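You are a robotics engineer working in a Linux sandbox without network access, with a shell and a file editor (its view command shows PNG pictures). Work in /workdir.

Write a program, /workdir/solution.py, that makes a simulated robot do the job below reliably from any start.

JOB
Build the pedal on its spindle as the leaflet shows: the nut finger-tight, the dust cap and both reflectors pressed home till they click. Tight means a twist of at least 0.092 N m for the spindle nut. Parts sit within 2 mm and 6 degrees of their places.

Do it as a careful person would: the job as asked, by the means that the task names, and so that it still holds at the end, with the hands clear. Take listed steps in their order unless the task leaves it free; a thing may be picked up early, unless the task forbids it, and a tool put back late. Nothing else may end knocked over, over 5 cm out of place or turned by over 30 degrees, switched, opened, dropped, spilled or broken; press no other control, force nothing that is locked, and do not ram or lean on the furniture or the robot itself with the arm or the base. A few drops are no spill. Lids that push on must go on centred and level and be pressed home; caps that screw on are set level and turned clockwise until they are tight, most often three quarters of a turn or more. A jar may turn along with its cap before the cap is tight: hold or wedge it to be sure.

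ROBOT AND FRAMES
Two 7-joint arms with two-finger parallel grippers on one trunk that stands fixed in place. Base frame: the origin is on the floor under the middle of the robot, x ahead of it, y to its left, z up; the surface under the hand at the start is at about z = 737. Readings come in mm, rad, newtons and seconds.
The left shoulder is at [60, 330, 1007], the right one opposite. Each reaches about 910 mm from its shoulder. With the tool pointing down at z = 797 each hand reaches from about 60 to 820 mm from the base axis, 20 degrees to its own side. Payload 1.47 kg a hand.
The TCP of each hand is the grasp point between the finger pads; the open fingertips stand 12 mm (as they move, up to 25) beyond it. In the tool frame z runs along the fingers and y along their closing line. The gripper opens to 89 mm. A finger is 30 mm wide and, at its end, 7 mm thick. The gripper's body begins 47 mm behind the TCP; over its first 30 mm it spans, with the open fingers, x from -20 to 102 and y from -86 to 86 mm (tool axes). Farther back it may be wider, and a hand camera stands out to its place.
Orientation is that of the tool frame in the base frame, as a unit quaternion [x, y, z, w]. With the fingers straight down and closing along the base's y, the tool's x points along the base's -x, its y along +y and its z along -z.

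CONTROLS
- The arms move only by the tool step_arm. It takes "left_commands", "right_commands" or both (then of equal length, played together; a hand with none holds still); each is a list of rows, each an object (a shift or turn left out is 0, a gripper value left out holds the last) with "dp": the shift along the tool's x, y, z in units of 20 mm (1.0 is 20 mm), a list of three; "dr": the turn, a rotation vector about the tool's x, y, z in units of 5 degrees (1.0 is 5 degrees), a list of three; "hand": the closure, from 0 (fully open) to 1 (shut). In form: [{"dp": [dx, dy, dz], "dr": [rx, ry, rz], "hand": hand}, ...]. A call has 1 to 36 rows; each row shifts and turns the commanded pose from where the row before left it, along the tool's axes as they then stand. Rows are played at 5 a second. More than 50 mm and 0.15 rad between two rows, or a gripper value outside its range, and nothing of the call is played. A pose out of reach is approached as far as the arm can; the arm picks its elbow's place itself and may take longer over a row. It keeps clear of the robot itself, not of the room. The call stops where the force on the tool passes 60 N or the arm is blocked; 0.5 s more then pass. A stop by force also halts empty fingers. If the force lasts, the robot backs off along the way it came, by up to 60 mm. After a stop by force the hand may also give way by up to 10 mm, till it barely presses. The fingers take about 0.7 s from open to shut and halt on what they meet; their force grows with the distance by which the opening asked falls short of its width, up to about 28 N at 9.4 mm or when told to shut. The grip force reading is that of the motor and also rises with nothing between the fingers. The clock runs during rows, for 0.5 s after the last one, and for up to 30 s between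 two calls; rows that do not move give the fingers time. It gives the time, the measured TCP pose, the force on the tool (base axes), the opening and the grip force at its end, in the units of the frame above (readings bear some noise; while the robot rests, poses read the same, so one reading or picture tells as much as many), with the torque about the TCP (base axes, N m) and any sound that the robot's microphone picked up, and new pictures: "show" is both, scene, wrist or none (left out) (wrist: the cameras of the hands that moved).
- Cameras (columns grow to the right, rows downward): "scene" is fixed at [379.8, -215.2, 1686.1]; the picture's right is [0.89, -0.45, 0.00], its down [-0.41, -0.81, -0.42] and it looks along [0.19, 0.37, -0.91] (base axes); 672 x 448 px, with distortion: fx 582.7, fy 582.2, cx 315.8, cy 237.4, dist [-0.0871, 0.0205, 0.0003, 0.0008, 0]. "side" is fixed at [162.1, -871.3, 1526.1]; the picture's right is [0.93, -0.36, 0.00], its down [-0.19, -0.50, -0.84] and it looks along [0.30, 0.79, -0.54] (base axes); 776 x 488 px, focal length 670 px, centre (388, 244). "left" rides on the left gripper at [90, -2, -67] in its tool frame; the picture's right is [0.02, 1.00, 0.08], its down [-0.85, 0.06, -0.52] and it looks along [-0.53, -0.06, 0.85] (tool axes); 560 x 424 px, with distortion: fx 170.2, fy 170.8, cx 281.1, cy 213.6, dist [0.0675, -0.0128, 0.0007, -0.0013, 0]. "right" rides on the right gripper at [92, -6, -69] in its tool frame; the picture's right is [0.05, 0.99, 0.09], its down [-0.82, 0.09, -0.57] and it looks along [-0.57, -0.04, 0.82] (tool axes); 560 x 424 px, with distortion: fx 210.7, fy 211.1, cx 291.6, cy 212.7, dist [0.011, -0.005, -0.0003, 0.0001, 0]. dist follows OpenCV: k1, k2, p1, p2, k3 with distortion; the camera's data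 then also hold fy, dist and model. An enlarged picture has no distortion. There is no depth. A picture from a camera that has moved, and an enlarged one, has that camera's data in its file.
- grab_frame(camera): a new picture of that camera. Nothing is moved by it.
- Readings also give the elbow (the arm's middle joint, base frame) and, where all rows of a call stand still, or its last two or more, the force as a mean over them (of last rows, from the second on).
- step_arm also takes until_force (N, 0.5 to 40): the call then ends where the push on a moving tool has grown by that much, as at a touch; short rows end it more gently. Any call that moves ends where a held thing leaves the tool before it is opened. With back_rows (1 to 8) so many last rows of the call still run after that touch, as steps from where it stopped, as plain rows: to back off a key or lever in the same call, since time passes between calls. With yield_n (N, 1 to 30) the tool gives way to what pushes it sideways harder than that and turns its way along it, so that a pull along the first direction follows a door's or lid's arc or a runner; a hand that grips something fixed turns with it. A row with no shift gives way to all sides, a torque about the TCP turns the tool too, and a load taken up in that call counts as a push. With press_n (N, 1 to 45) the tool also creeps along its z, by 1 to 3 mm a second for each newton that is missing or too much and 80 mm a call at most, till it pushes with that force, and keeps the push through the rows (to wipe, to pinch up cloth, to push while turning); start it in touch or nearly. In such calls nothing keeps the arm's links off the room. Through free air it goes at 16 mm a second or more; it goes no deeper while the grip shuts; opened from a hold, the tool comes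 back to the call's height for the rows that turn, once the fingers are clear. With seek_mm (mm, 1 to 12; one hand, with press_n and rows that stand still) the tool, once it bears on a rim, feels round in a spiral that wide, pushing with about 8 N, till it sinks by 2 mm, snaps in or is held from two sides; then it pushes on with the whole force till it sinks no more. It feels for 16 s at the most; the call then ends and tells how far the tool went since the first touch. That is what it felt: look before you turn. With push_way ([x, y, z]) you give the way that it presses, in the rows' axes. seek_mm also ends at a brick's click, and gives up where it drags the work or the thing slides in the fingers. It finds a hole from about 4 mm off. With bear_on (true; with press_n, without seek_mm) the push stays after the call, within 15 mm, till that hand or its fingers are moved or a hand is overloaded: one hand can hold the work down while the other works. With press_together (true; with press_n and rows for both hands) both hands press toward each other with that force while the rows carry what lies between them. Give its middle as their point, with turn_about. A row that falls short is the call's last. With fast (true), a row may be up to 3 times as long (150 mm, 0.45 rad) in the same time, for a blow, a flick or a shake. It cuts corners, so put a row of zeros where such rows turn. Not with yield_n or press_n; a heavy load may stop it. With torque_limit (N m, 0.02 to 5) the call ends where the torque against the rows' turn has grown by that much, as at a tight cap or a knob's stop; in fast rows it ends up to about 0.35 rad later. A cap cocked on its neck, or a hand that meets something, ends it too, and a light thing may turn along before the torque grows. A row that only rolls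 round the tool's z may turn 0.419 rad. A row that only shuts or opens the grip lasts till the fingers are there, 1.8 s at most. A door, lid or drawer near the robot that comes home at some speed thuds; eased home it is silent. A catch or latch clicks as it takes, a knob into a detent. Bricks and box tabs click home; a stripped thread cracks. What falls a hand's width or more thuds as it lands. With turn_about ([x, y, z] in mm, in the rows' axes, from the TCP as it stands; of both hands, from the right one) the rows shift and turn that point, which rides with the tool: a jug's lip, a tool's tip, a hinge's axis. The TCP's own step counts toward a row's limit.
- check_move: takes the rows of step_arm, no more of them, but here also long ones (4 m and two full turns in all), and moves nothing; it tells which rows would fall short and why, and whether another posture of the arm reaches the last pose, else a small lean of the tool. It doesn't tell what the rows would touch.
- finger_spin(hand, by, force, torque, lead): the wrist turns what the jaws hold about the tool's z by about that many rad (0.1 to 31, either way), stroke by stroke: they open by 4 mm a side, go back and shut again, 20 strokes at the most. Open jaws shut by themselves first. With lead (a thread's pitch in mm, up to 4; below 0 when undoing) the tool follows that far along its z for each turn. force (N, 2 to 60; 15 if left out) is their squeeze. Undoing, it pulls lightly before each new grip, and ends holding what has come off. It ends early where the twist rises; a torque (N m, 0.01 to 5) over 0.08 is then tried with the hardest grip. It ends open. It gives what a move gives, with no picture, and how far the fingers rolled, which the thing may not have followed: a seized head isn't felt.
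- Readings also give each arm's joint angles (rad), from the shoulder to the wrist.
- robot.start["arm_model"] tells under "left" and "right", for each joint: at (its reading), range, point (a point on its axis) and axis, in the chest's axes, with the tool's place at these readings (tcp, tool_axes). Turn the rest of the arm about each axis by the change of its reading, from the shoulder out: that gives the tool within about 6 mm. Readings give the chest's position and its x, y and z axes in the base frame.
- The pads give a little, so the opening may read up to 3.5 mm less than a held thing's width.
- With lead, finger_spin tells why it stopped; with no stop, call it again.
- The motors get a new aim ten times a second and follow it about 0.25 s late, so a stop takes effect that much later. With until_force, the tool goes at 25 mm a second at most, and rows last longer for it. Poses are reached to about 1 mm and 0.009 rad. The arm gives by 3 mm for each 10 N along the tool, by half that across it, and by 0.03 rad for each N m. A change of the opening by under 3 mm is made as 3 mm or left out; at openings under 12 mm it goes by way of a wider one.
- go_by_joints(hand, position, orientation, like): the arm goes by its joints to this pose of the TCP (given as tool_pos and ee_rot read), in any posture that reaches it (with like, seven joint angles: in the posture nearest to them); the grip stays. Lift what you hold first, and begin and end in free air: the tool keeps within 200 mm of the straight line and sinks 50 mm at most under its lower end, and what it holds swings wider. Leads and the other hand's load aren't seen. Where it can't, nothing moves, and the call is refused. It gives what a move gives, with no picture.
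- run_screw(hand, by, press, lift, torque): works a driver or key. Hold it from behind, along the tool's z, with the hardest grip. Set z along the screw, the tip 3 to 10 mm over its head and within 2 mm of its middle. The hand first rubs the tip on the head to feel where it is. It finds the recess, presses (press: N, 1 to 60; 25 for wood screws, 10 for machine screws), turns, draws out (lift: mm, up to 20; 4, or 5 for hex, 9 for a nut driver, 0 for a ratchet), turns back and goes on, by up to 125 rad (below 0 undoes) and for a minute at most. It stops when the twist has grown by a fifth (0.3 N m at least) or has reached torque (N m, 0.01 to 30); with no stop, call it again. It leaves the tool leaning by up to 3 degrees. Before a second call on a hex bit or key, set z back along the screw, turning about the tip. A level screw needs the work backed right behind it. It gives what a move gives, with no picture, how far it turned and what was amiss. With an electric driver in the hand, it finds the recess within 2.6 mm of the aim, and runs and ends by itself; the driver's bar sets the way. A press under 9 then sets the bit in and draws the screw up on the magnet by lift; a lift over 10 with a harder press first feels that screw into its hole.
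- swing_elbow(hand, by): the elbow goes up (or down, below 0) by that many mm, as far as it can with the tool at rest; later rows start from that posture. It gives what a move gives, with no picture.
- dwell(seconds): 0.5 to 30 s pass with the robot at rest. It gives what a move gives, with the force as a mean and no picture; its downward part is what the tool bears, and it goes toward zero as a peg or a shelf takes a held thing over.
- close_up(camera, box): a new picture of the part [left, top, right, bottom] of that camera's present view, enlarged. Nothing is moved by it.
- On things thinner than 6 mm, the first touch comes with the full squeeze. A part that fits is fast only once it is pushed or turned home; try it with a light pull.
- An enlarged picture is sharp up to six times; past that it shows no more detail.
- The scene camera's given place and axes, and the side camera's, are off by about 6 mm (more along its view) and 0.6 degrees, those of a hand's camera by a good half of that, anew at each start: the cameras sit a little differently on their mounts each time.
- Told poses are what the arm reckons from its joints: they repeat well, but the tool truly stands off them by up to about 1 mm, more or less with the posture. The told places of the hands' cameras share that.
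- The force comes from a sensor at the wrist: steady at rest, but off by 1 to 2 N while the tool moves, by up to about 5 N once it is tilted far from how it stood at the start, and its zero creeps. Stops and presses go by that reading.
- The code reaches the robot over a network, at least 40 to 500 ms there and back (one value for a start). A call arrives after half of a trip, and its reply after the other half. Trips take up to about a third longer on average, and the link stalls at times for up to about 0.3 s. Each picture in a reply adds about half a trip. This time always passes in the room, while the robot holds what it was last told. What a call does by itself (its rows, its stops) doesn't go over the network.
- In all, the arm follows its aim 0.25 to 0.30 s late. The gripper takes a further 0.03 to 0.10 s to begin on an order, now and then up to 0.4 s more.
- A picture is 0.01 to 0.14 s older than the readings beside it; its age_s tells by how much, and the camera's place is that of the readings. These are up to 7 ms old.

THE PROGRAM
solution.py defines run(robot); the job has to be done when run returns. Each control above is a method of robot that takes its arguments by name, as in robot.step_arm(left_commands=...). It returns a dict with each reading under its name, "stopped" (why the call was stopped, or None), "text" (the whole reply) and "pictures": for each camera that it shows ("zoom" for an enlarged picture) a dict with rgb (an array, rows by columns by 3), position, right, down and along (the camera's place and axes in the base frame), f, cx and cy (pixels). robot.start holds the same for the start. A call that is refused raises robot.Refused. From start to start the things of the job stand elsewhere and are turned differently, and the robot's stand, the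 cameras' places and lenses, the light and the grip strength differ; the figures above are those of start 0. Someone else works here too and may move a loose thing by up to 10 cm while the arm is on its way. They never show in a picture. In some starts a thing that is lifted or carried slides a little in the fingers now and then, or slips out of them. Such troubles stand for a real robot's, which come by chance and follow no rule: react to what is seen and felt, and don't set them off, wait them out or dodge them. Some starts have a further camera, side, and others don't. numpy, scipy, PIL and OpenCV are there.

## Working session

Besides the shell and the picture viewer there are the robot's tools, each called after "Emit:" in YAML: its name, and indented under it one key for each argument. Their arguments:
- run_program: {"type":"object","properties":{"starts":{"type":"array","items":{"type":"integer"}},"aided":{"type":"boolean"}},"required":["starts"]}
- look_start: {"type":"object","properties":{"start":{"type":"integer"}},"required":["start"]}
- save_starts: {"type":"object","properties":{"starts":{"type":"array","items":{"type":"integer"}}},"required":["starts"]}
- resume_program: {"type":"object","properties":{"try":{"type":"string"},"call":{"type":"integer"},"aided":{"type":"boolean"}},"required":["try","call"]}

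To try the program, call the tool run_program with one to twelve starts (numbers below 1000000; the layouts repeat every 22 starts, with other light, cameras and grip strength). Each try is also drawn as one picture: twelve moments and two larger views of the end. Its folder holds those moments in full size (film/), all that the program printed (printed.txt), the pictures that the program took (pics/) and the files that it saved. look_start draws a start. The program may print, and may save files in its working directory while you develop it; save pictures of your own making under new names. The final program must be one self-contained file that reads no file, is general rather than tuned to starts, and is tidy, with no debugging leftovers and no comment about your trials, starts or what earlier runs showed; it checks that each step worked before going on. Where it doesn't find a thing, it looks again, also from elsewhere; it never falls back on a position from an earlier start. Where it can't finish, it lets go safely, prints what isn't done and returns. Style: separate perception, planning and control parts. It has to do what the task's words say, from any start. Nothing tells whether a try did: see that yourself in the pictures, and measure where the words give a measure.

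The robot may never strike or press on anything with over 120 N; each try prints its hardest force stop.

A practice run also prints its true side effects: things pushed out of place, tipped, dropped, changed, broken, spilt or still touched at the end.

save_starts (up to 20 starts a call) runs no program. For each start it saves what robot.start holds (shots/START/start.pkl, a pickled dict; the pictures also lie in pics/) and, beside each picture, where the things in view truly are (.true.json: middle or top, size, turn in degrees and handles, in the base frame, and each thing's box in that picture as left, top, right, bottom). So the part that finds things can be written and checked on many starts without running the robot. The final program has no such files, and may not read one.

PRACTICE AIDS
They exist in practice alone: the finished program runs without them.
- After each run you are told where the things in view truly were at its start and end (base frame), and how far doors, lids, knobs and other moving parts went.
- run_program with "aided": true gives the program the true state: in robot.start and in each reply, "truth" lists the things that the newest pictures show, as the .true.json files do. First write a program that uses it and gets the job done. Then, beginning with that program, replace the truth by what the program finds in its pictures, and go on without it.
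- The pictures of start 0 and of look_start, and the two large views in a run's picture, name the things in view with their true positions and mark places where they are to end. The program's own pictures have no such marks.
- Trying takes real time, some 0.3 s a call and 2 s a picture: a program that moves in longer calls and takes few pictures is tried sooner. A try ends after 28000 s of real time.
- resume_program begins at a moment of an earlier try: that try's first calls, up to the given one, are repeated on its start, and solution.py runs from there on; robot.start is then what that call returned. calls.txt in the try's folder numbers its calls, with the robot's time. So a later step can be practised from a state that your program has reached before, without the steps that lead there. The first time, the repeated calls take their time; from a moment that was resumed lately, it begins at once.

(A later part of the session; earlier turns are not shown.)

```bash
cd /workdir && ls && wc -l src/*.py && cat src/60_job.py
```

```text
__pycache__
dev
pics
runs
shots
solution.py
src
start0
tools
   22 src/00_head.py
   99 src/10_geometry.py
  255 src/20_shapes.py
  194 src/25_kit.py
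  180 src/30_vision.py
  370 src/35_perception.py
  326 src/40_planning.py
  175 src/50_control.py
  424 src/60_job.py
 2045 total


# ---------------------------------------------------------------------------------------------
# The job: moving about and looking
# ---------------------------------------------------------------------------------------------

TABLE = 737.0  # its rough height, till the cameras have measured it
OVERVIEWS = [(600, 60), (600, -120), (560, 260), (560, -260), (480, 0), (690, 150), (690, -150)]
NUT_TORQUE, NUT_LEAD = 0.13, 1.25  # N m, well over the 0.092 asked for; mm a turn


class Worker:
    """The two arms with their cameras. One works at a time while the other is parked."""

    def __init__(self, robot):
        self.arms = {side: Arm(robot, side) for side in ("left", "right")}
        self.cameras = {side: Camera(robot, side, arm.pose) for side, arm in self.arms.items()}
        self.arm = self.arms["right"]
        self.scene = self.planner = None
        self.lookouts = itertools.cycle(OVERVIEWS)
        self.part = self.grip = None  # what the working hand holds, and how

    @property
    def load(self):
        return [apply(inverse(self.grip.frame), self.part.shape.points)] if self.part else []

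    def check_hold(self):
        if self.part and self.arm.width < self.grip.width - min(3.5, self.grip.width / 2):
            part, self.part = self.part, None
            part.pose = None
            raise Setback(f"the {part.name} is not in the fingers")

    def travel(self, pose):
        """Takes the working hand to a pose, over whatever is in the way."""
        arm = self.arm
        for _ in range(3):
            corners = [pose] if self.scene is None else route(
                Room(self.scene, self.part), arm.shoulder, arm.pose, pose, arm.width, self.load, arm.twist)
            poses = self.way_through(corners) + [pose] * 3
            for leg in np.array_split(poses, len(poses) // 9 + 1):
                if len(poses) > 7:
                    arm.raise_elbow()
                start = arm.pose
                going = arm.play(leg)
                self.check_hold()
                if not going:
                    arm.move(start, 25)
                    self.ease()
                    break
            if arm.reached(pose):
                return
        raise Setback(f"the {arm.side} hand did not get where it was sent")

    def ease(self):
        """Brings the working arm back into an easy posture if it has left it."""
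        arm = self.arm
        if arm.wound:
            arm.move(shift(z=max(TABLE + 300 - arm.pose[2, 3], 0)) @ arm.pose, 25)
            arm.unwind(placed(parking(arm.shoulder), arm.shoulder * [1, 0.4, 1] + [440, 0, 75]))
        arm.raise_elbow()

    def park(self):
        self.ease()
        self.travel(parking(self.arm.shoulder))
        self.arm.grip(13)

    def way_through(self, corners):
        arm, poses = self.arm, []
        for start, end in zip([arm.pose, *corners], corners):
            poses += sweep(arm.shoulder, start, end, 0.0 if poses else arm.twist)
        return poses[1:]

    def use(self, side):
        """Makes this the working hand."""
        if side != self.arm.side:
            self.park()
            self.arm = self.arms[side]
        self.ease()
        camera = self.cameras[side]
        for x, y in ((560, 280), (600, 120), (660, 300)):
            if camera.calibrated:
                break
            self.travel(overview(x, np.copysign(y, self.arm.shoulder[1]), TABLE))
            self.arm.grip(24)
            sightings = camera.sight_fingers(self.arm.width, (0, 1))
            self.arm.grip(89)
            camera.calibrate(sightings + [s for k in (0, 1) for s in camera.sight_fingers(self.arm.width, (k,))])

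    def look(self, points):
        arm, camera = self.arm, self.cameras[self.arm.side]
        picture, arm.pose = camera.shoot(apply(inverse(arm.pose), points))
        blockers = fingers(arm.pose, arm.width) + [(shape, arm.pose) for shape in hand_shapes(round(arm.width))[:5]]
        return View(picture, arm.pose @ camera.mount, blockers)

    def look_twice(self, tool, points):
        """Two views of the points from above this pose of the tool."""
        arm, views = self.arm, []
        pair = viewpoints(Room(self.scene, self.part), arm.shoulder, tool, arm.width, self.load)
        for pose in sorted(pair, key=lambda pose: length(place(pose) - place(arm.pose))):
            self.travel(pose)
            views.append(self.look(points))
            if self.part:
                views[-1].blockers.append((self.part.shape, arm.pose @ inverse(self.grip.frame)))
        return views

    def look_at_fixture(self, tool):
        scene = self.scene
        shown = [(scene.block_shape, scene.block)] + [(part.shape, part.pose) for part in scene.parts if part.mounted]
        views = self.look_twice(tool, around(np.vstack([apply(pose, shape.points) for shape, pose in shown]), 7))
        if not measure_fixture(views, scene):
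            self.planner.avoid(self.arm.side, tool)
            self.find_board(600, scene.block[1, 3])
            raise Setback("the spindle did not show where it was")
        return views

    def hover(self, x, y):
        """Takes a camera high above this place."""
        y = np.clip(y, -300, 300)
        beyond = y * np.sign(self.arm.shoulder[1]) < -130
        self.use(("left" if y > 0 else "right") if beyond and not self.part else self.arm.side)
        self.travel(overview(x, y, TABLE))
        if not self.part and self.arm.width < 85:
            self.arm.grip(89)

    def map_table(self, low, high, height, cell):
        corners = [(x, y, height) for x in (low[0], high[0]) for y in (low[1], high[1])]
        return Overhead(self.look(corners), low, high, height, cell)

    def survey(self):
        """Finds the spindle's block, and from two views of it the height of the table and the kit's size."""
        self.use("left")
        for x, y in OVERVIEWS:
            self.hover(x, y)
            overhead = self.map_table((x - 220, y - 400), (x + 300, y + 300), TABLE + 38, 3)
            for point in block_spots(overhead):
                first = sight_block(self.look(around([point, point + 50 * UP], 95)), point - 26 * UP)
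                if first is None:
                    continue
                self.travel(overview(x, y - np.copysign(220, y or -self.arm.shoulder[1]), TABLE))
                second = sight_block(self.look(around([point, point + 50 * UP], 95)), place(first[1]))
                if second is not None:
                    block, scale = size_block([first, second])
                    self.scene = Scene(board_side(overhead.view, block, scale), scale)
                    self.planner = Planner(self.scene, {side: arm.shoulder for side, arm in self.arms.items()})
                    return
        raise Setback("the spindle was not found")

    def find_board(self, x, y):
        """Looks from above this place whether the board has moved."""
        self.hover(x, y)
        track_board(self.look(around(apply(self.scene.board, self.scene.board_shape.points), 50)), self.scene)

    def search(self, wanted):
        """Looks for all parts whose places are not known, from one place after another till the wanted one is found."""
        scene, middle = self.scene, self.scene.board[1, 3]
        lost = {part: (FOUND, None) for part in scene.parts if part.pose is None}
        for x, y in itertools.islice(self.lookouts, len(OVERVIEWS)):
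            self.find_board(x, middle + y)
            if scene.leaflet is None:
                behind = apply(scene.board, [(230, -220, 0), (230, 220, 0)])
                scene.leaflet = find_leaflet(self.look(around(behind, 90)), scene)
            overheads = [self.map_table((near, right), (near + 320, right + 430), scene.table + 15, 0.8)
                         for near in (320, 610) for right in (middle - 410, middle - 20)]
            for part in sorted(lost, key=lambda part: -part.shape.radius):
                lost[part] = best_of([lost[part], *self.follow_up(part, leads(overheads, scene, part))])
                if lost[part][0] > SURE:
                    _, part.pose = lost.pop(part)
            if not any(part is wanted or part.tall for part in lost):
                return
        for part, (_, pose) in lost.items():
            part.pose = pose
        if wanted.pose is None:
            raise Setback(f"the {wanted.name} was not found")

    def follow_up(self, part, points):
        """Yields how well, and in what pose, the part shows at each of these points, till that is plain."""
        for point in points:
            score, pose = recognise(self.look(around(point, 1.3 * part.shape.radius + 10)), self.scene, part, point)
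            yield score, pose
            if score > PLAIN:
                return


# ---------------------------------------------------------------------------------------------
# The job: building the pedal
# ---------------------------------------------------------------------------------------------

class Builder(Worker):
    def adopt(self, plan):
        if plan is None:
            raise Setback("no hand can get at it")
        self.use(plan.side)
        return plan

    def settle_on_grip(self, part):
        """The grip by which to take a loose part, after measuring the part from where the hand will come."""
        sighted = None
        for _ in range(8):
            plan = self.planner.transfer(part, self.arm.side)
            if plan is None:
                break
            self.use(plan.side)
            arm, tool = self.arm, part.pose @ plan.grip.frame
            if sighted and sighted[0] is arm and length(rotation_vector(inverse(sighted[1]) @ tool)) < 35:
                return plan.grip
            corners = [shift(z=110) @ tool, tool, shift(z=110) @ tool, shift(z=20) @ plan.end, plan.end]
            if not arm.can_play(self.way_through(corners)):
                self.planner.avoid(arm.side, plan.end if arm.can_play(self.way_through(corners[:3])) else tool)
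                continue
            arm.grip(plan.grip.opening)
            if not measure_loose(self.look_twice(tool, around(part.middle, part.shape.radius + 16)), self.scene, part):
                self.planner.avoid(arm.side, tool)
                break
            sighted = arm, tool
        part.pose = None
        raise Setback("it could not be taken from where it was last seen")

    def pick(self, part):
        """Grips a loose part and lifts it off its place."""
        grip = self.settle_on_grip(part)
        arm, tool = self.arm, part.pose @ grip.frame
        arm.grip(grip.opening)
        self.travel(tool @ shift(z=-STANDOFF))
        self.planner.avoid(arm.side, tool)
        arm.approach(tool)
        zero = arm.force
        arm.grip(0)
        if abs(arm.width - grip.width + 0.5) > 2.5 or not arm.work_free(place(part.pose), zero):
            arm.move(tool)
            self.let_go(grip)
            raise Setback("it did not come away in the fingers")
        self.part, self.grip = part, grip
        self.check_hold()

    def let_go(self, grip):
        self.arm.grip(grip.opening)
        if self.part:
            self.part.pose, self.part = self.arm.pose @ inverse(grip.frame), None
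        self.arm.retreat(self.arm.pose @ shift(z=-STANDOFF))

    def look_at_held(self):
        """Measures how the part sits in the fingers."""
        part, held = self.part, inverse(self.grip.frame)
        view = self.look(around(apply(self.arm.pose @ held, part.shape.points), 14))
        held = measure_held(view, self.arm.pose, part, held)
        if held is not None:
            self.grip = replace(self.grip, frame=inverse(held))

    def put_down(self, rest):
        """Sets the held part down in about this pose."""
        part = self.part
        self.travel(shift(z=25) @ rest @ self.grip.frame)
        self.look_at_held()
        self.arm.approach(shift(z=8) @ rest @ self.grip.frame)
        self.arm.press(17, 2, 1.8)
        self.let_go(self.grip)
        part.pose = part.squared(part.pose, 12)

    def insert(self, part, plan):
        """Sets the held part onto its seat, by sight and then by feel, and lets go."""
        scene, arm, seat = self.scene, self.arm, part.seat

        def above(height):
            return aim(scene, part, inverse(self.grip.frame), plan.end, seat.mouth + height)

        def touch_down(offset, force):
            arm.move(shift(*offset) @ above(2.5))
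            return seat.mouth + 2.5 - arm.press(min(9, seat.mouth + 3.5 - plan.height), force, 1.8)

        self.look_at_fixture(above(0))
        self.look_at_held()
        for miss in (0, 0) if seat.threaded else (0, 0, 0.8, -0.8):
            self.travel(above(7))
            self.look_at_held()
            rim = seat.mouth
            if seat.shallow:  # a touch off centre tells just how high the rim is
                rim = touch_down(3 * arm.pose[:3, 1], 2)
                arm.move(shift(z=4) @ arm.pose)
            height = touch_down(miss * np.cross(UP, arm.pose[:3, 1]), 5) + seat.mouth - rim
            if plan.height < height < max(seat.mouth - 1.5, seat.caught) and not seat.threaded:
                height -= arm.press(height - plan.height + 1, 8, 4)
            self.check_hold()
            if height < seat.caught and (not seat.threaded or self.start_thread()):
                self.let_go(self.grip)
                part.mounted, part.locked = True, seat.clicks and arm.clicked
                return
            arm.move(above(7))
        self.planner.avoid(arm.side, plan.end)
        raise Setback("it did not go on")

    def start_thread(self):
        """Turns the held nut on the spindle's tip till a light pull no longer lifts it. Returns whether it holds."""
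        arm, axis = self.arm, place(self.scene.block)
        for _ in range(3):
            arm.play([shift(z=-2.5) @ about(axis, turn(z=-angle)) @ arm.pose for angle in range(0, 31, 5)])
            arm.move(arm.measured)
            if arm.is_held_down():
                return True
        return False

    def push(self, part, plan):
        """Presses a mounted part down with the ends of the fingers."""
        arm, seat = self.arm, part.seat
        proud = apply(part.pose, part.shape.points)[:, 2].max() - apply(self.scene.home(part), part.shape.high)[2]
        tool = shift(z=proud) @ plan.end
        clear = shift(z=max(seat.mouth - proud, 10)) @ tool
        arm.grip(seat.opening)
        self.travel(clear)
        self.planner.avoid(arm.side, plan.end)
        arm.approach(tool)
        left = proud - arm.press(proud + 9, seat.force, 3.5, seat.clicks)
        if left > 0 and not seat.clicks:
            sway = about(place(self.scene.block), turn(z=12 if tilt(tool) > 160 else 4))
            arm.press(left + 9, seat.force, 3, sway=sway)
        if seat.force > 40 and not arm.clicked:
            arm.press_hardest()
        part.locked |= arm.clicked
        arm.retreat(shift(z=clear[2, 3] - arm.pose[2, 3]) @ arm.pose)

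    def tighten(self, nut, plan):
        """Runs the nut down its thread till the twist is reached."""
        arm = self.arm
        tool = shift(z=max(height_above_home(self.scene, nut), 0)) @ plan.end
        arm.grip(plan.grip.opening)
        self.travel(shift(z=15) @ tool)
        arm.approach(tool)
        for _ in range(5):
            nut.locked = arm.spin(31, NUT_TORQUE, NUT_LEAD)
            if nut.locked or arm.width < plan.grip.width or arm.pose[2, 3] < plan.end[2, 3] - 1:
                break
        arm.grip(plan.grip.opening)
        arm.retreat(shift(z=20) @ arm.pose)

    def drive_home(self, part):
        """Pushes or screws a mounted part down till it is seen at home, and has clicked or is tight."""
        scene, threaded = self.scene, part.seat.threaded
        choose, act = (self.planner.tighten, self.tighten) if threaded else (self.planner.push, self.push)
        self.planner.failures.clear()
        seen_by, unseen = None, 0
        for _ in range(10):
            plan = self.adopt(choose(part, self.arm.side))
            if seen_by is self.arm:  # the two arms' frames differ, so each goes by its own camera
                act(part, plan)
            self.arm.grip(70)
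            views = self.look_at_fixture(plan.end)
            if part is scene.body or measure_mounted(views, scene, part):
                seen_by, unseen = self.arm, 0
                if abs(height_above_home(scene, part)) < 1.3 and (part.locked or not (threaded or part.seat.clicks)):
                    part.seated = True
                    return
                continue
            seen_by, unseen = None, unseen + 1
            self.planner.avoid(self.arm.side, plan.end)
            if unseen == 3:
                part.pose, part.mounted = None, False
                raise Setback("it did not stay on")
        raise Setback("it did not go home")

    def square_body(self):
        """Turns the body on the spindle till its wings lie along the board, as in the leaflet."""
        scene, body = self.scene, self.scene.body
        for _ in range(4):
            if abs(body_skew(scene)) < 2.5:
                return
            plan = self.adopt(self.planner.swivel(body, self.arm.side, -body_skew(scene)))
            frame = inverse(body.pose) @ plan.end
            self.arm.grip(plan.grip.opening)
            self.look_at_fixture(plan.end)
            self.travel(body.pose @ frame @ shift(z=-40))
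            self.arm.approach(body.pose @ frame)
            self.arm.grip(plan.grip.width - 4)
            self.arm.move(about(place(body.pose), turn(z=-body_skew(scene))) @ self.arm.pose, 5)
            self.let_go(plan.grip)
            self.look_at_fixture(plan.end)
        raise Setback("the body did not stay square to the board")

    def fit(self, part):
        """One step of the leaflet, taken up again wherever it went wrong."""
        self.planner.failures.clear()
        for _ in range(10):
            try:
                if part.pose is None:
                    self.search(part)
                if not part.mounted:
                    if not self.part:
                        self.pick(part)
                    plan = self.adopt(self.planner.transfer(part, self.arm.side, replace(self.grip, cost=0)))
                    if plan.height is None:
                        self.put_down(plan.end @ inverse(self.grip.frame))
                        continue
                    self.insert(part, plan)
                if not part.seated:
                    self.drive_home(part)
                if self.scene.body.mounted:
                    self.square_body()
                return
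            except Setback as setback:
                print(f"{part.name}: {setback}")
        raise Setback(f"the {part.name} could not be fitted")

    def withdraw(self):
        """Puts back what is still held, and takes the hand clear."""
        for _ in range(3):
            try:
                if self.part:
                    self.put_down(self.part.pose)
                return self.park()
            except Setback as setback:
                print(f"withdrawing: {setback}")

    def build(self):
        undone = [part.name for part in kit(1.0)]
        try:
            self.survey()
            for part in self.scene.parts:
                self.fit(part)
                print(f"{undone.pop(0)}: fitted")
        except Setback as setback:
            print(f"Stopped, as {setback}. Not done: {', '.join(undone)}.")
        self.withdraw()


def run(robot):
    Builder(robot).build()
```

```bash
cd /workdir && cat src/00_head.py src/25_kit.py src/50_control.py
```

```text
"""Builds a bicycle pedal on its spindle with a two-armed robot.

Parts of this file, each using only those before it:
  geometry    poses and small helpers
  shapes      measured models of the kit and of the gripper
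  perception  finds and measures things in the pictures of the hand cameras
  planning    chooses hands, grips and free spots, within reach and clear of other things
  control     moves one arm: free motion, gripping, pushing by feel
  job         the leaflet's steps, each checked and repeated where needed

Units are mm, degrees and newtons. A pose is a 4 x 4 matrix in the base frame.
"""
import functools
import itertools
import re
from dataclasses import dataclass, replace

import cv2
import numpy as np
from scipy import ndimage
from scipy.spatial.transform import Rotation



# ---------------------------------------------------------------------------------------------
# The kit and the scene
# ---------------------------------------------------------------------------------------------

def spins(step, span=360):
    return [turn(z=angle) for angle in np.arange(0, span, step)]


@dataclass(eq=False)
class Hold:
    """Where the pads may touch a part: on a line between two heights, closing across it at these headings."""
    heights: tuple
    width: float
    headings: tuple = (0,)
    gap: float = 4.0  # between each open finger and the part
    cost: float = 0.0
    flat: float = 0.0  # how far the part is flat to each side of the line


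@dataclass(eq=False)
class Seat:
    """Where a part belongs. Heights are those of the part's foot above its home."""
    home: np.ndarray  # its pose in the frame of the block, or of the body
    mouth: float  # where it meets the spindle, the neck or the slot
    caught: float  # below this it stays on when let go
    release: tuple  # where the fingers are to let go, the better first
    force: float  # the hardest push that it gets
    opening: float  # of the fingers that push it
    on_body: bool = False
    shallow: bool = False  # it catches by less than the cameras can tell
    threaded: bool = False
    clicks: bool = False


@dataclass(eq=False)
class Part:
    name: str
    paint: str
    shape: Shape
    symmetries: list  # the turns that leave it the same
    rests: list  # the ways in which it can lie, as turns
    holds: list
    seat: Seat
    sided: bool = False  # its top differs from its bottom
    pose: np.ndarray = None  # None while it is lost
    mounted: bool = False  # on its seat, though perhaps not home
    locked: bool = False  # has clicked, or is tight
    seated: bool = False  # has been seen at home

    @property
    def round(self):
        return len(self.symmetries) > 6

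    @property
    def tall(self):
        return self.shape.high[2] > 15

    @property
    def keyed(self):
        """Whether it goes onto its seat only at one heading."""
        return self.seat.on_body and not self.round

    @property
    def flips(self):
        """The turns, end for end, that could be mistaken for each other."""
        return [np.eye(4), about(self.shape.middle, turn(x=180))][:1 + self.sided]

    @property
    def middle(self):
        return apply(self.pose, self.shape.middle)

    def resting(self, rotation, point):
        """Its pose when it lies this way round, with its middle over this point of the ground."""
        x, y, _ = apply(rotation, self.shape.middle)
        return shift(*point - np.array([x, y, apply(rotation, self.shape.points)[:, 2].min()])) @ rotation

    def squared(self, pose, tolerance):
        """The pose, with a lean within the tolerance put down to the error of measuring."""
        lean, level = wrapped(tilt(pose), 90), unit(np.cross(UP, pose[:3, 2]))
        if abs(lean) < tolerance:
            pose = about(apply(pose, self.shape.middle), turn(*-lean * level)) @ pose
        if self.round and 15 < tilt(pose) < 165:
            pose = pose @ turn(z=wrapped(heading(level @ pose[:3, :3]) - 90, 15))
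        return pose


def kit(s):
    """The parts at scale s, in the leaflet's order."""
    def hold(low, high, width, *more, **options):
        return Hold((low * s, high * s), width * s, *more, **options)

    def seat(home, mouth, caught, release, force, opening, across=0.0, **options):
        return Seat(shift(across * s, 0, home * s), (mouth - home) * s, (caught - home) * s,
                    tuple((height - home) * s for height in release), force, opening * s, **options)

    def lying(step, span=360, roll=0):
        return [spin @ turn(x=90) @ turn(z=roll) for spin in spins(step, span)]

    def ring(name, paint, outer, inner, height, bands, home):
        return Part(name, paint, ring_shape(outer, inner, height, bands).scaled(s), spins(15), [np.eye(4)],
                    [hold(0.4, height - 0.4, 2 * outer)], home)

    def reflector(name, across):
        ends = [np.eye(4), about((0, 0, 26.15 * s), turn(x=180))]
        return Part(name, "orange", Shape([box(2.3, 6.45, (0, 52.3), rounding=0.4)], 1.0).scaled(s),
                    [end @ spin for end in ends for spin in spins(180)],
                    spins(15, 180) + lying(10, 180, 90) + lying(10, 180),
                    [hold(42, 52, 4.6, (90,), flat=3), hold(42, 50, 12.9, cost=3, flat=1.8)],
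                    seat(17.9, 70.07, 58, (32,), 20, 0, across, on_body=True, clicks=True))

    return [ring("seal", "black", 12.05, 6.15, 4.1, (), seat(39.5, SPINDLE_TIP, 120, (39.5, 100), 38, 13.8)),
            ring("red bearing", "red", 12.04, 6.2, 6, (8.12, 10.58),
                 seat(43.6, SPINDLE_TIP, 120, (43.6, 100), 38, 13.8)),
            Part("body", "blue", body_shape().scaled(s), spins(180), spins(10, 180) + lying(10, 180),
                 [hold(70.5, 77, 31.9, (0, 30, 60, 90, 120, 150)), hold(33, 49, 27.2, (83.5, 90, 96.5), 2.4, 1)],
                 seat(40.5, SPINDLE_TIP, 70, (40.5,), 30, 13.8), sided=True),
            ring("green bearing", "green", 11.05, 4.18, 7, (6.47, 9.36),
                 seat(115.6, SPINDLE_TIP, 132.2, (129,), 38, 11, shallow=True)),
            Part("nut", "steel", nut_shape().scaled(s), spins(60), spins(15, 60) + lying(15, 180),
                 [hold(1, 8.5, 13.06, flat=2.5)], seat(122.9, SPINDLE_TIP, 132.2, (130.5,), 8, 0, threaded=True)),
            Part("dust cap", "black", cap_shape().scaled(s), spins(15), [np.eye(4)] + lying(15, 180),
                 [hold(3, 15.5, 32.5)], seat(77, 82.3, 80.5, (78,), 44, 0, on_body=True, clicks=True), sided=True),
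            reflector("first reflector", 42), reflector("second reflector", -42)]


class Scene:
    """Where the things on the table are, as far as known. The block stands loose on a loose board."""

    def __init__(self, block, scale):
        self.board = self.block = block
        self.leaflet, self.leaflet_shape = None, leaflet_shape()
        self.parts, self.gauged = kit(scale), []
        self.body, self.top_bearing = self.parts[2:4]
        self.resize(scale)

    def resize(self, scale):
        self.scale = scale
        self.block_shape, self.board_shape = block_shape().scaled(scale), board_shape().scaled(scale)
        self.fittings = [shape.scaled(scale) for shape in fitting_shapes()]
        for part, sized in zip(self.parts, kit(scale)):
            part.shape, part.symmetries, part.holds, part.seat = sized.shape, sized.symmetries, sized.holds, sized.seat

    @property
    def table(self):
        return self.board[2, 3] + self.board_shape.low[2]

    def home(self, part):
        return (self.body.pose if part.seat.on_body else self.block) @ part.seat.home

    def over_board(self, point):
        return self.board_shape.contains(apply(inverse(self.board), point) * [1, 1, 0] - UP)

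    def ground(self, point):
        """The point of the table, the board, the block or a peg that lies under this one."""
        on_board, on_block = [apply(inverse(pose), point)[:2] / self.scale for pose in (self.board, self.block)]
        height = 27 if abs(on_block).max() < 50 else 8 if length(PEGS - on_board).min() < 8 else 0
        return np.array([*point[:2], self.board[2, 3] + height * self.scale if self.over_board(point) else self.table])

    def standing(self, *without):
        """The (shape, pose) of all that stands on the board or beside it, without these shapes."""
        things = [(self.block_shape, self.block), *[(shape, self.board) for shape in self.fittings],
                  *[(part.shape, part.pose) for part in self.parts if part.pose is not None]]
        return [(shape, pose) for shape, pose in things if shape not in without]

    def things(self, *without):
        leaflet = [] if self.leaflet is None else [(self.leaflet_shape, self.leaflet)]
        return [(self.board_shape, self.board)] + leaflet + self.standing(*without)

    def carry(self, motion, chosen):
        for part in self.parts:
            if part.pose is not None and chosen(part):
                part.pose = motion @ part.pose

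    def reframe(self, motion):
        """Moves everything, for each hand and posture measures in a slightly different frame."""
        self.carry(motion, lambda part: True)
        self.board, self.block = motion @ self.board, motion @ self.block
        self.leaflet = None if self.leaflet is None else motion @ self.leaflet

    def move_board(self, pose):
        motion = pose @ inverse(self.board)
        self.carry(motion, lambda part: self.over_board(part.middle))
        self.board, self.block = pose, motion @ self.block

    def move_block(self, pose):
        self.reframe(shift(z=pose[2, 3] - self.block[2, 3]))
        self.carry(pose @ inverse(self.block), lambda part: part.mounted)
        self.block = pose

    def move_body(self, pose):
        self.carry(pose @ inverse(self.body.pose), lambda part: part.mounted and part.seat.on_body)
        self.body.pose = pose


# ---------------------------------------------------------------------------------------------
# Control
# ---------------------------------------------------------------------------------------------

EASY_JOINTS = [0, -0.3, 0, 1.5, 0, 1.5, 0]  # rad: elbow up, wrist bent down


class Setback(Exception):
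    """A step went wrong in a way that another attempt may mend."""


def rows_through(start, poses):
    """The rows of step_arm that lead through these poses."""
    steps = [inverse(a) @ b for a, b in zip([start, *poses], poses)]
    return [{"dp": (place(step) / 20).tolist(), "dr": (rotation_vector(step) / 5).tolist()} for step in steps]


def straight(start, end, step):
    """Poses that lead straight to the end, at most step mm and a few degrees apart."""
    offset, rotation = place(end) - place(start), rotation_vector(inverse(start) @ end)
    count = int(max(length(offset) / step, length(rotation) / min(step, 8))) + 1
    return [shift(*offset * t) @ start @ turn(*rotation * t) for t in np.arange(1, count + 1) / count]


class Arm:
    """One arm with its gripper. Its pose is the one that the tool was last told to take."""

    def __init__(self, robot, side):
        self.robot, self.side, self.reply = robot, side, robot.start
        model = robot.start["arm_model"][side]
        self.shoulder = np.add(robot.start["chest position"], model["point"][0])
        self.sense = -np.sign(np.dot(model["axis"][6], model["tool_axes"][2]))
        self.pose, self.clicked = self.measured, False

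    def read(self, name):
        return np.array(self.reply[f"{self.side}_{name}"], float)

    @property
    def measured(self):
        return shift(*self.read("tool_pos")) @ turn(*Rotation.from_quat(self.read("ee_rot")).as_rotvec(degrees=True))

    @property
    def force(self):
        return self.read("wrist_force")

    @property
    def width(self):
        return float(self.read("gripper_width"))

    @property
    def joints(self):
        return np.degrees(self.read("joint angles"))

    @property
    def twist(self):
        return self.sense * self.joints[6]

    @property
    def wound(self):
        """Whether the forearm has rolled over, so that the wrist can no longer bend far down."""
        return abs(self.joints[4]) > 115

    def call(self, control, **arguments):
        try:
            self.reply = control(**arguments)
        except self.robot.Refused as refusal:
            raise Setback(f"a move was refused ({refusal})") from refusal
        self.clicked |= bool(re.search(r"heard:.*(click|snap)", self.reply["text"]))

    def play(self, poses, **options):
        """Goes through the poses, one in each row. Returns whether nothing stopped it."""
        for first in range(0, len(poses), 36):
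            batch = poses[first:first + 36]
            self.call(self.robot.step_arm, **{f"{self.side}_commands": rows_through(self.pose, batch)}, **options)
            if self.reply["stopped"] or re.search("out of reach|leant on", self.reply["text"]):
                self.pose = self.measured
                return False
            self.pose = batch[-1]
        return True

    def can_play(self, poses):
        poses = poses[::-(len(poses) // 36 + 1)][::-1]
        return "fall short" not in self.robot.check_move(**{f"{self.side}_commands": rows_through(self.pose, poses)})["text"]

    def move(self, pose, step=8.0, **options):
        return self.play(straight(self.pose, pose, step), **options)

    def retreat(self, pose):
        """Moves the empty hand away, even if the robot takes that for losing its hold and stops."""
        any(self.move(pose) for _ in range(3))

    def raise_elbow(self):
        """Swings the elbow back over the line from shoulder to wrist. With a straight wrist that would wind the arm."""
        wrist = posture(self.shoulder, self.pose)[0]
        stray = dot(self.read("elbow") - self.shoulder, unit(np.cross(UP, wrist - self.shoulder)))
        if abs(stray) > 55 and self.joints[5] > 35:
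            self.call(self.robot.swing_elbow, hand=self.side, by=150)
            self.pose = self.measured

    def unwind(self, pose):
        """Goes to this pose by the joints, into an easy posture."""
        self.call(self.robot.go_by_joints, hand=self.side, position=place(pose).tolist(),
                  orientation=Rotation.from_matrix(pose[:3, :3]).as_quat().tolist(), like=EASY_JOINTS)
        self.pose = self.measured

    def reached(self, pose):
        """Whether the freely moving tool is at this pose. If not, later moves start from where it is."""
        error = inverse(pose) @ self.measured
        if length(place(error)) < 1.2 and length(rotation_vector(error)) < 0.8:
            return True
        self.pose = self.measured
        return False

    def approach(self, pose):
        """Moves slowly to the pose, and backs off if it touches something on the way."""
        start = self.pose
        if not self.move(pose, 4, until_force=5):
            self.move(start)
            raise Setback("the hand met something on its way in")

    def grip(self, width):
        closure = float(np.clip(1 - width / 89, 0, 1))
        self.call(self.robot.step_arm, **{f"{self.side}_commands": [{"hand": closure}, {}, {}]})

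    def press(self, depth, force, step, to_click=False, sway=np.eye(4)):
        """Goes down in steps, by this depth or till it pushes this hard, and eases off. Returns how far it sank.

        The arm is springy and pushes sideways too, so each step gives way to the sideways load.
        Sway is a motion made to and fro with the steps, which frees a part that sticks.
        """
        start, zero, load, sunk = self.pose, self.force, np.zeros(3), 0.0
        self.clicked = False
        while load[2] < force and sunk < depth - 0.5 and not (to_click and self.clicked):
            down = min(step, max(depth - sunk + load[2], 1.8), max(force - load[2], 1.8))
            going = self.move(shift(*np.clip(0.25 * load[:2], -2, 2), -down) @ sway @ self.pose)
            load, sunk, sway = self.force - zero, start[2, 3] - self.measured[2, 3], inverse(sway)
            if not going or self.measured[2, 3] - self.pose[2, 3] > 60:
                break
        self.move(placed(start, place(self.measured)))
        return sunk

    def press_hardest(self):
        """Pushes along the fingers with all the force that the arm allows, and eases off."""
        start = self.pose
        self.play([start] * 20, press_n=45, yield_n=2)
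        self.pose = placed(start, place(self.measured))

    def work_free(self, pivot, zero):
        """Lifts what is held off its place, rocking it about the pivot under a light pull if it sticks."""
        start, rise, angle = self.pose, 4.5, 0.0
        for _ in range(30):
            if not self.move(shift(z=rise) @ about(pivot, turn(*start[:3, 0] * angle)) @ start):
                return False
            pull, risen = zero[2] - self.force[2], apply(self.measured @ inverse(start), pivot)[2] - pivot[2]
            if risen > 8:
                return True
            rise += np.clip((4.3 - pull) / 1.2, -2, 4)
            angle = np.copysign(min(abs(angle) + 2.5, 11), -angle) if pull > 2.2 else 0.0
        return False

    def is_held_down(self):
        """Whether what the fingers hold resists a light pull."""
        start, zero = self.pose, self.force
        self.move(shift(z=3) @ start)
        held = zero[2] - self.force[2] > 1.8 and self.measured[2, 3] < start[2, 3] + 1
        self.move(start)
        return held

    def spin(self, angle, torque, lead):
        """Screws on what is between the fingers. Returns whether the twist rose to this torque."""
        self.call(self.robot.finger_spin, hand=self.side, by=angle, force=15, torque=torque, lead=lead)
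        self.pose = self.measured
        return "rose to the torque" in self.reply["text"]
```

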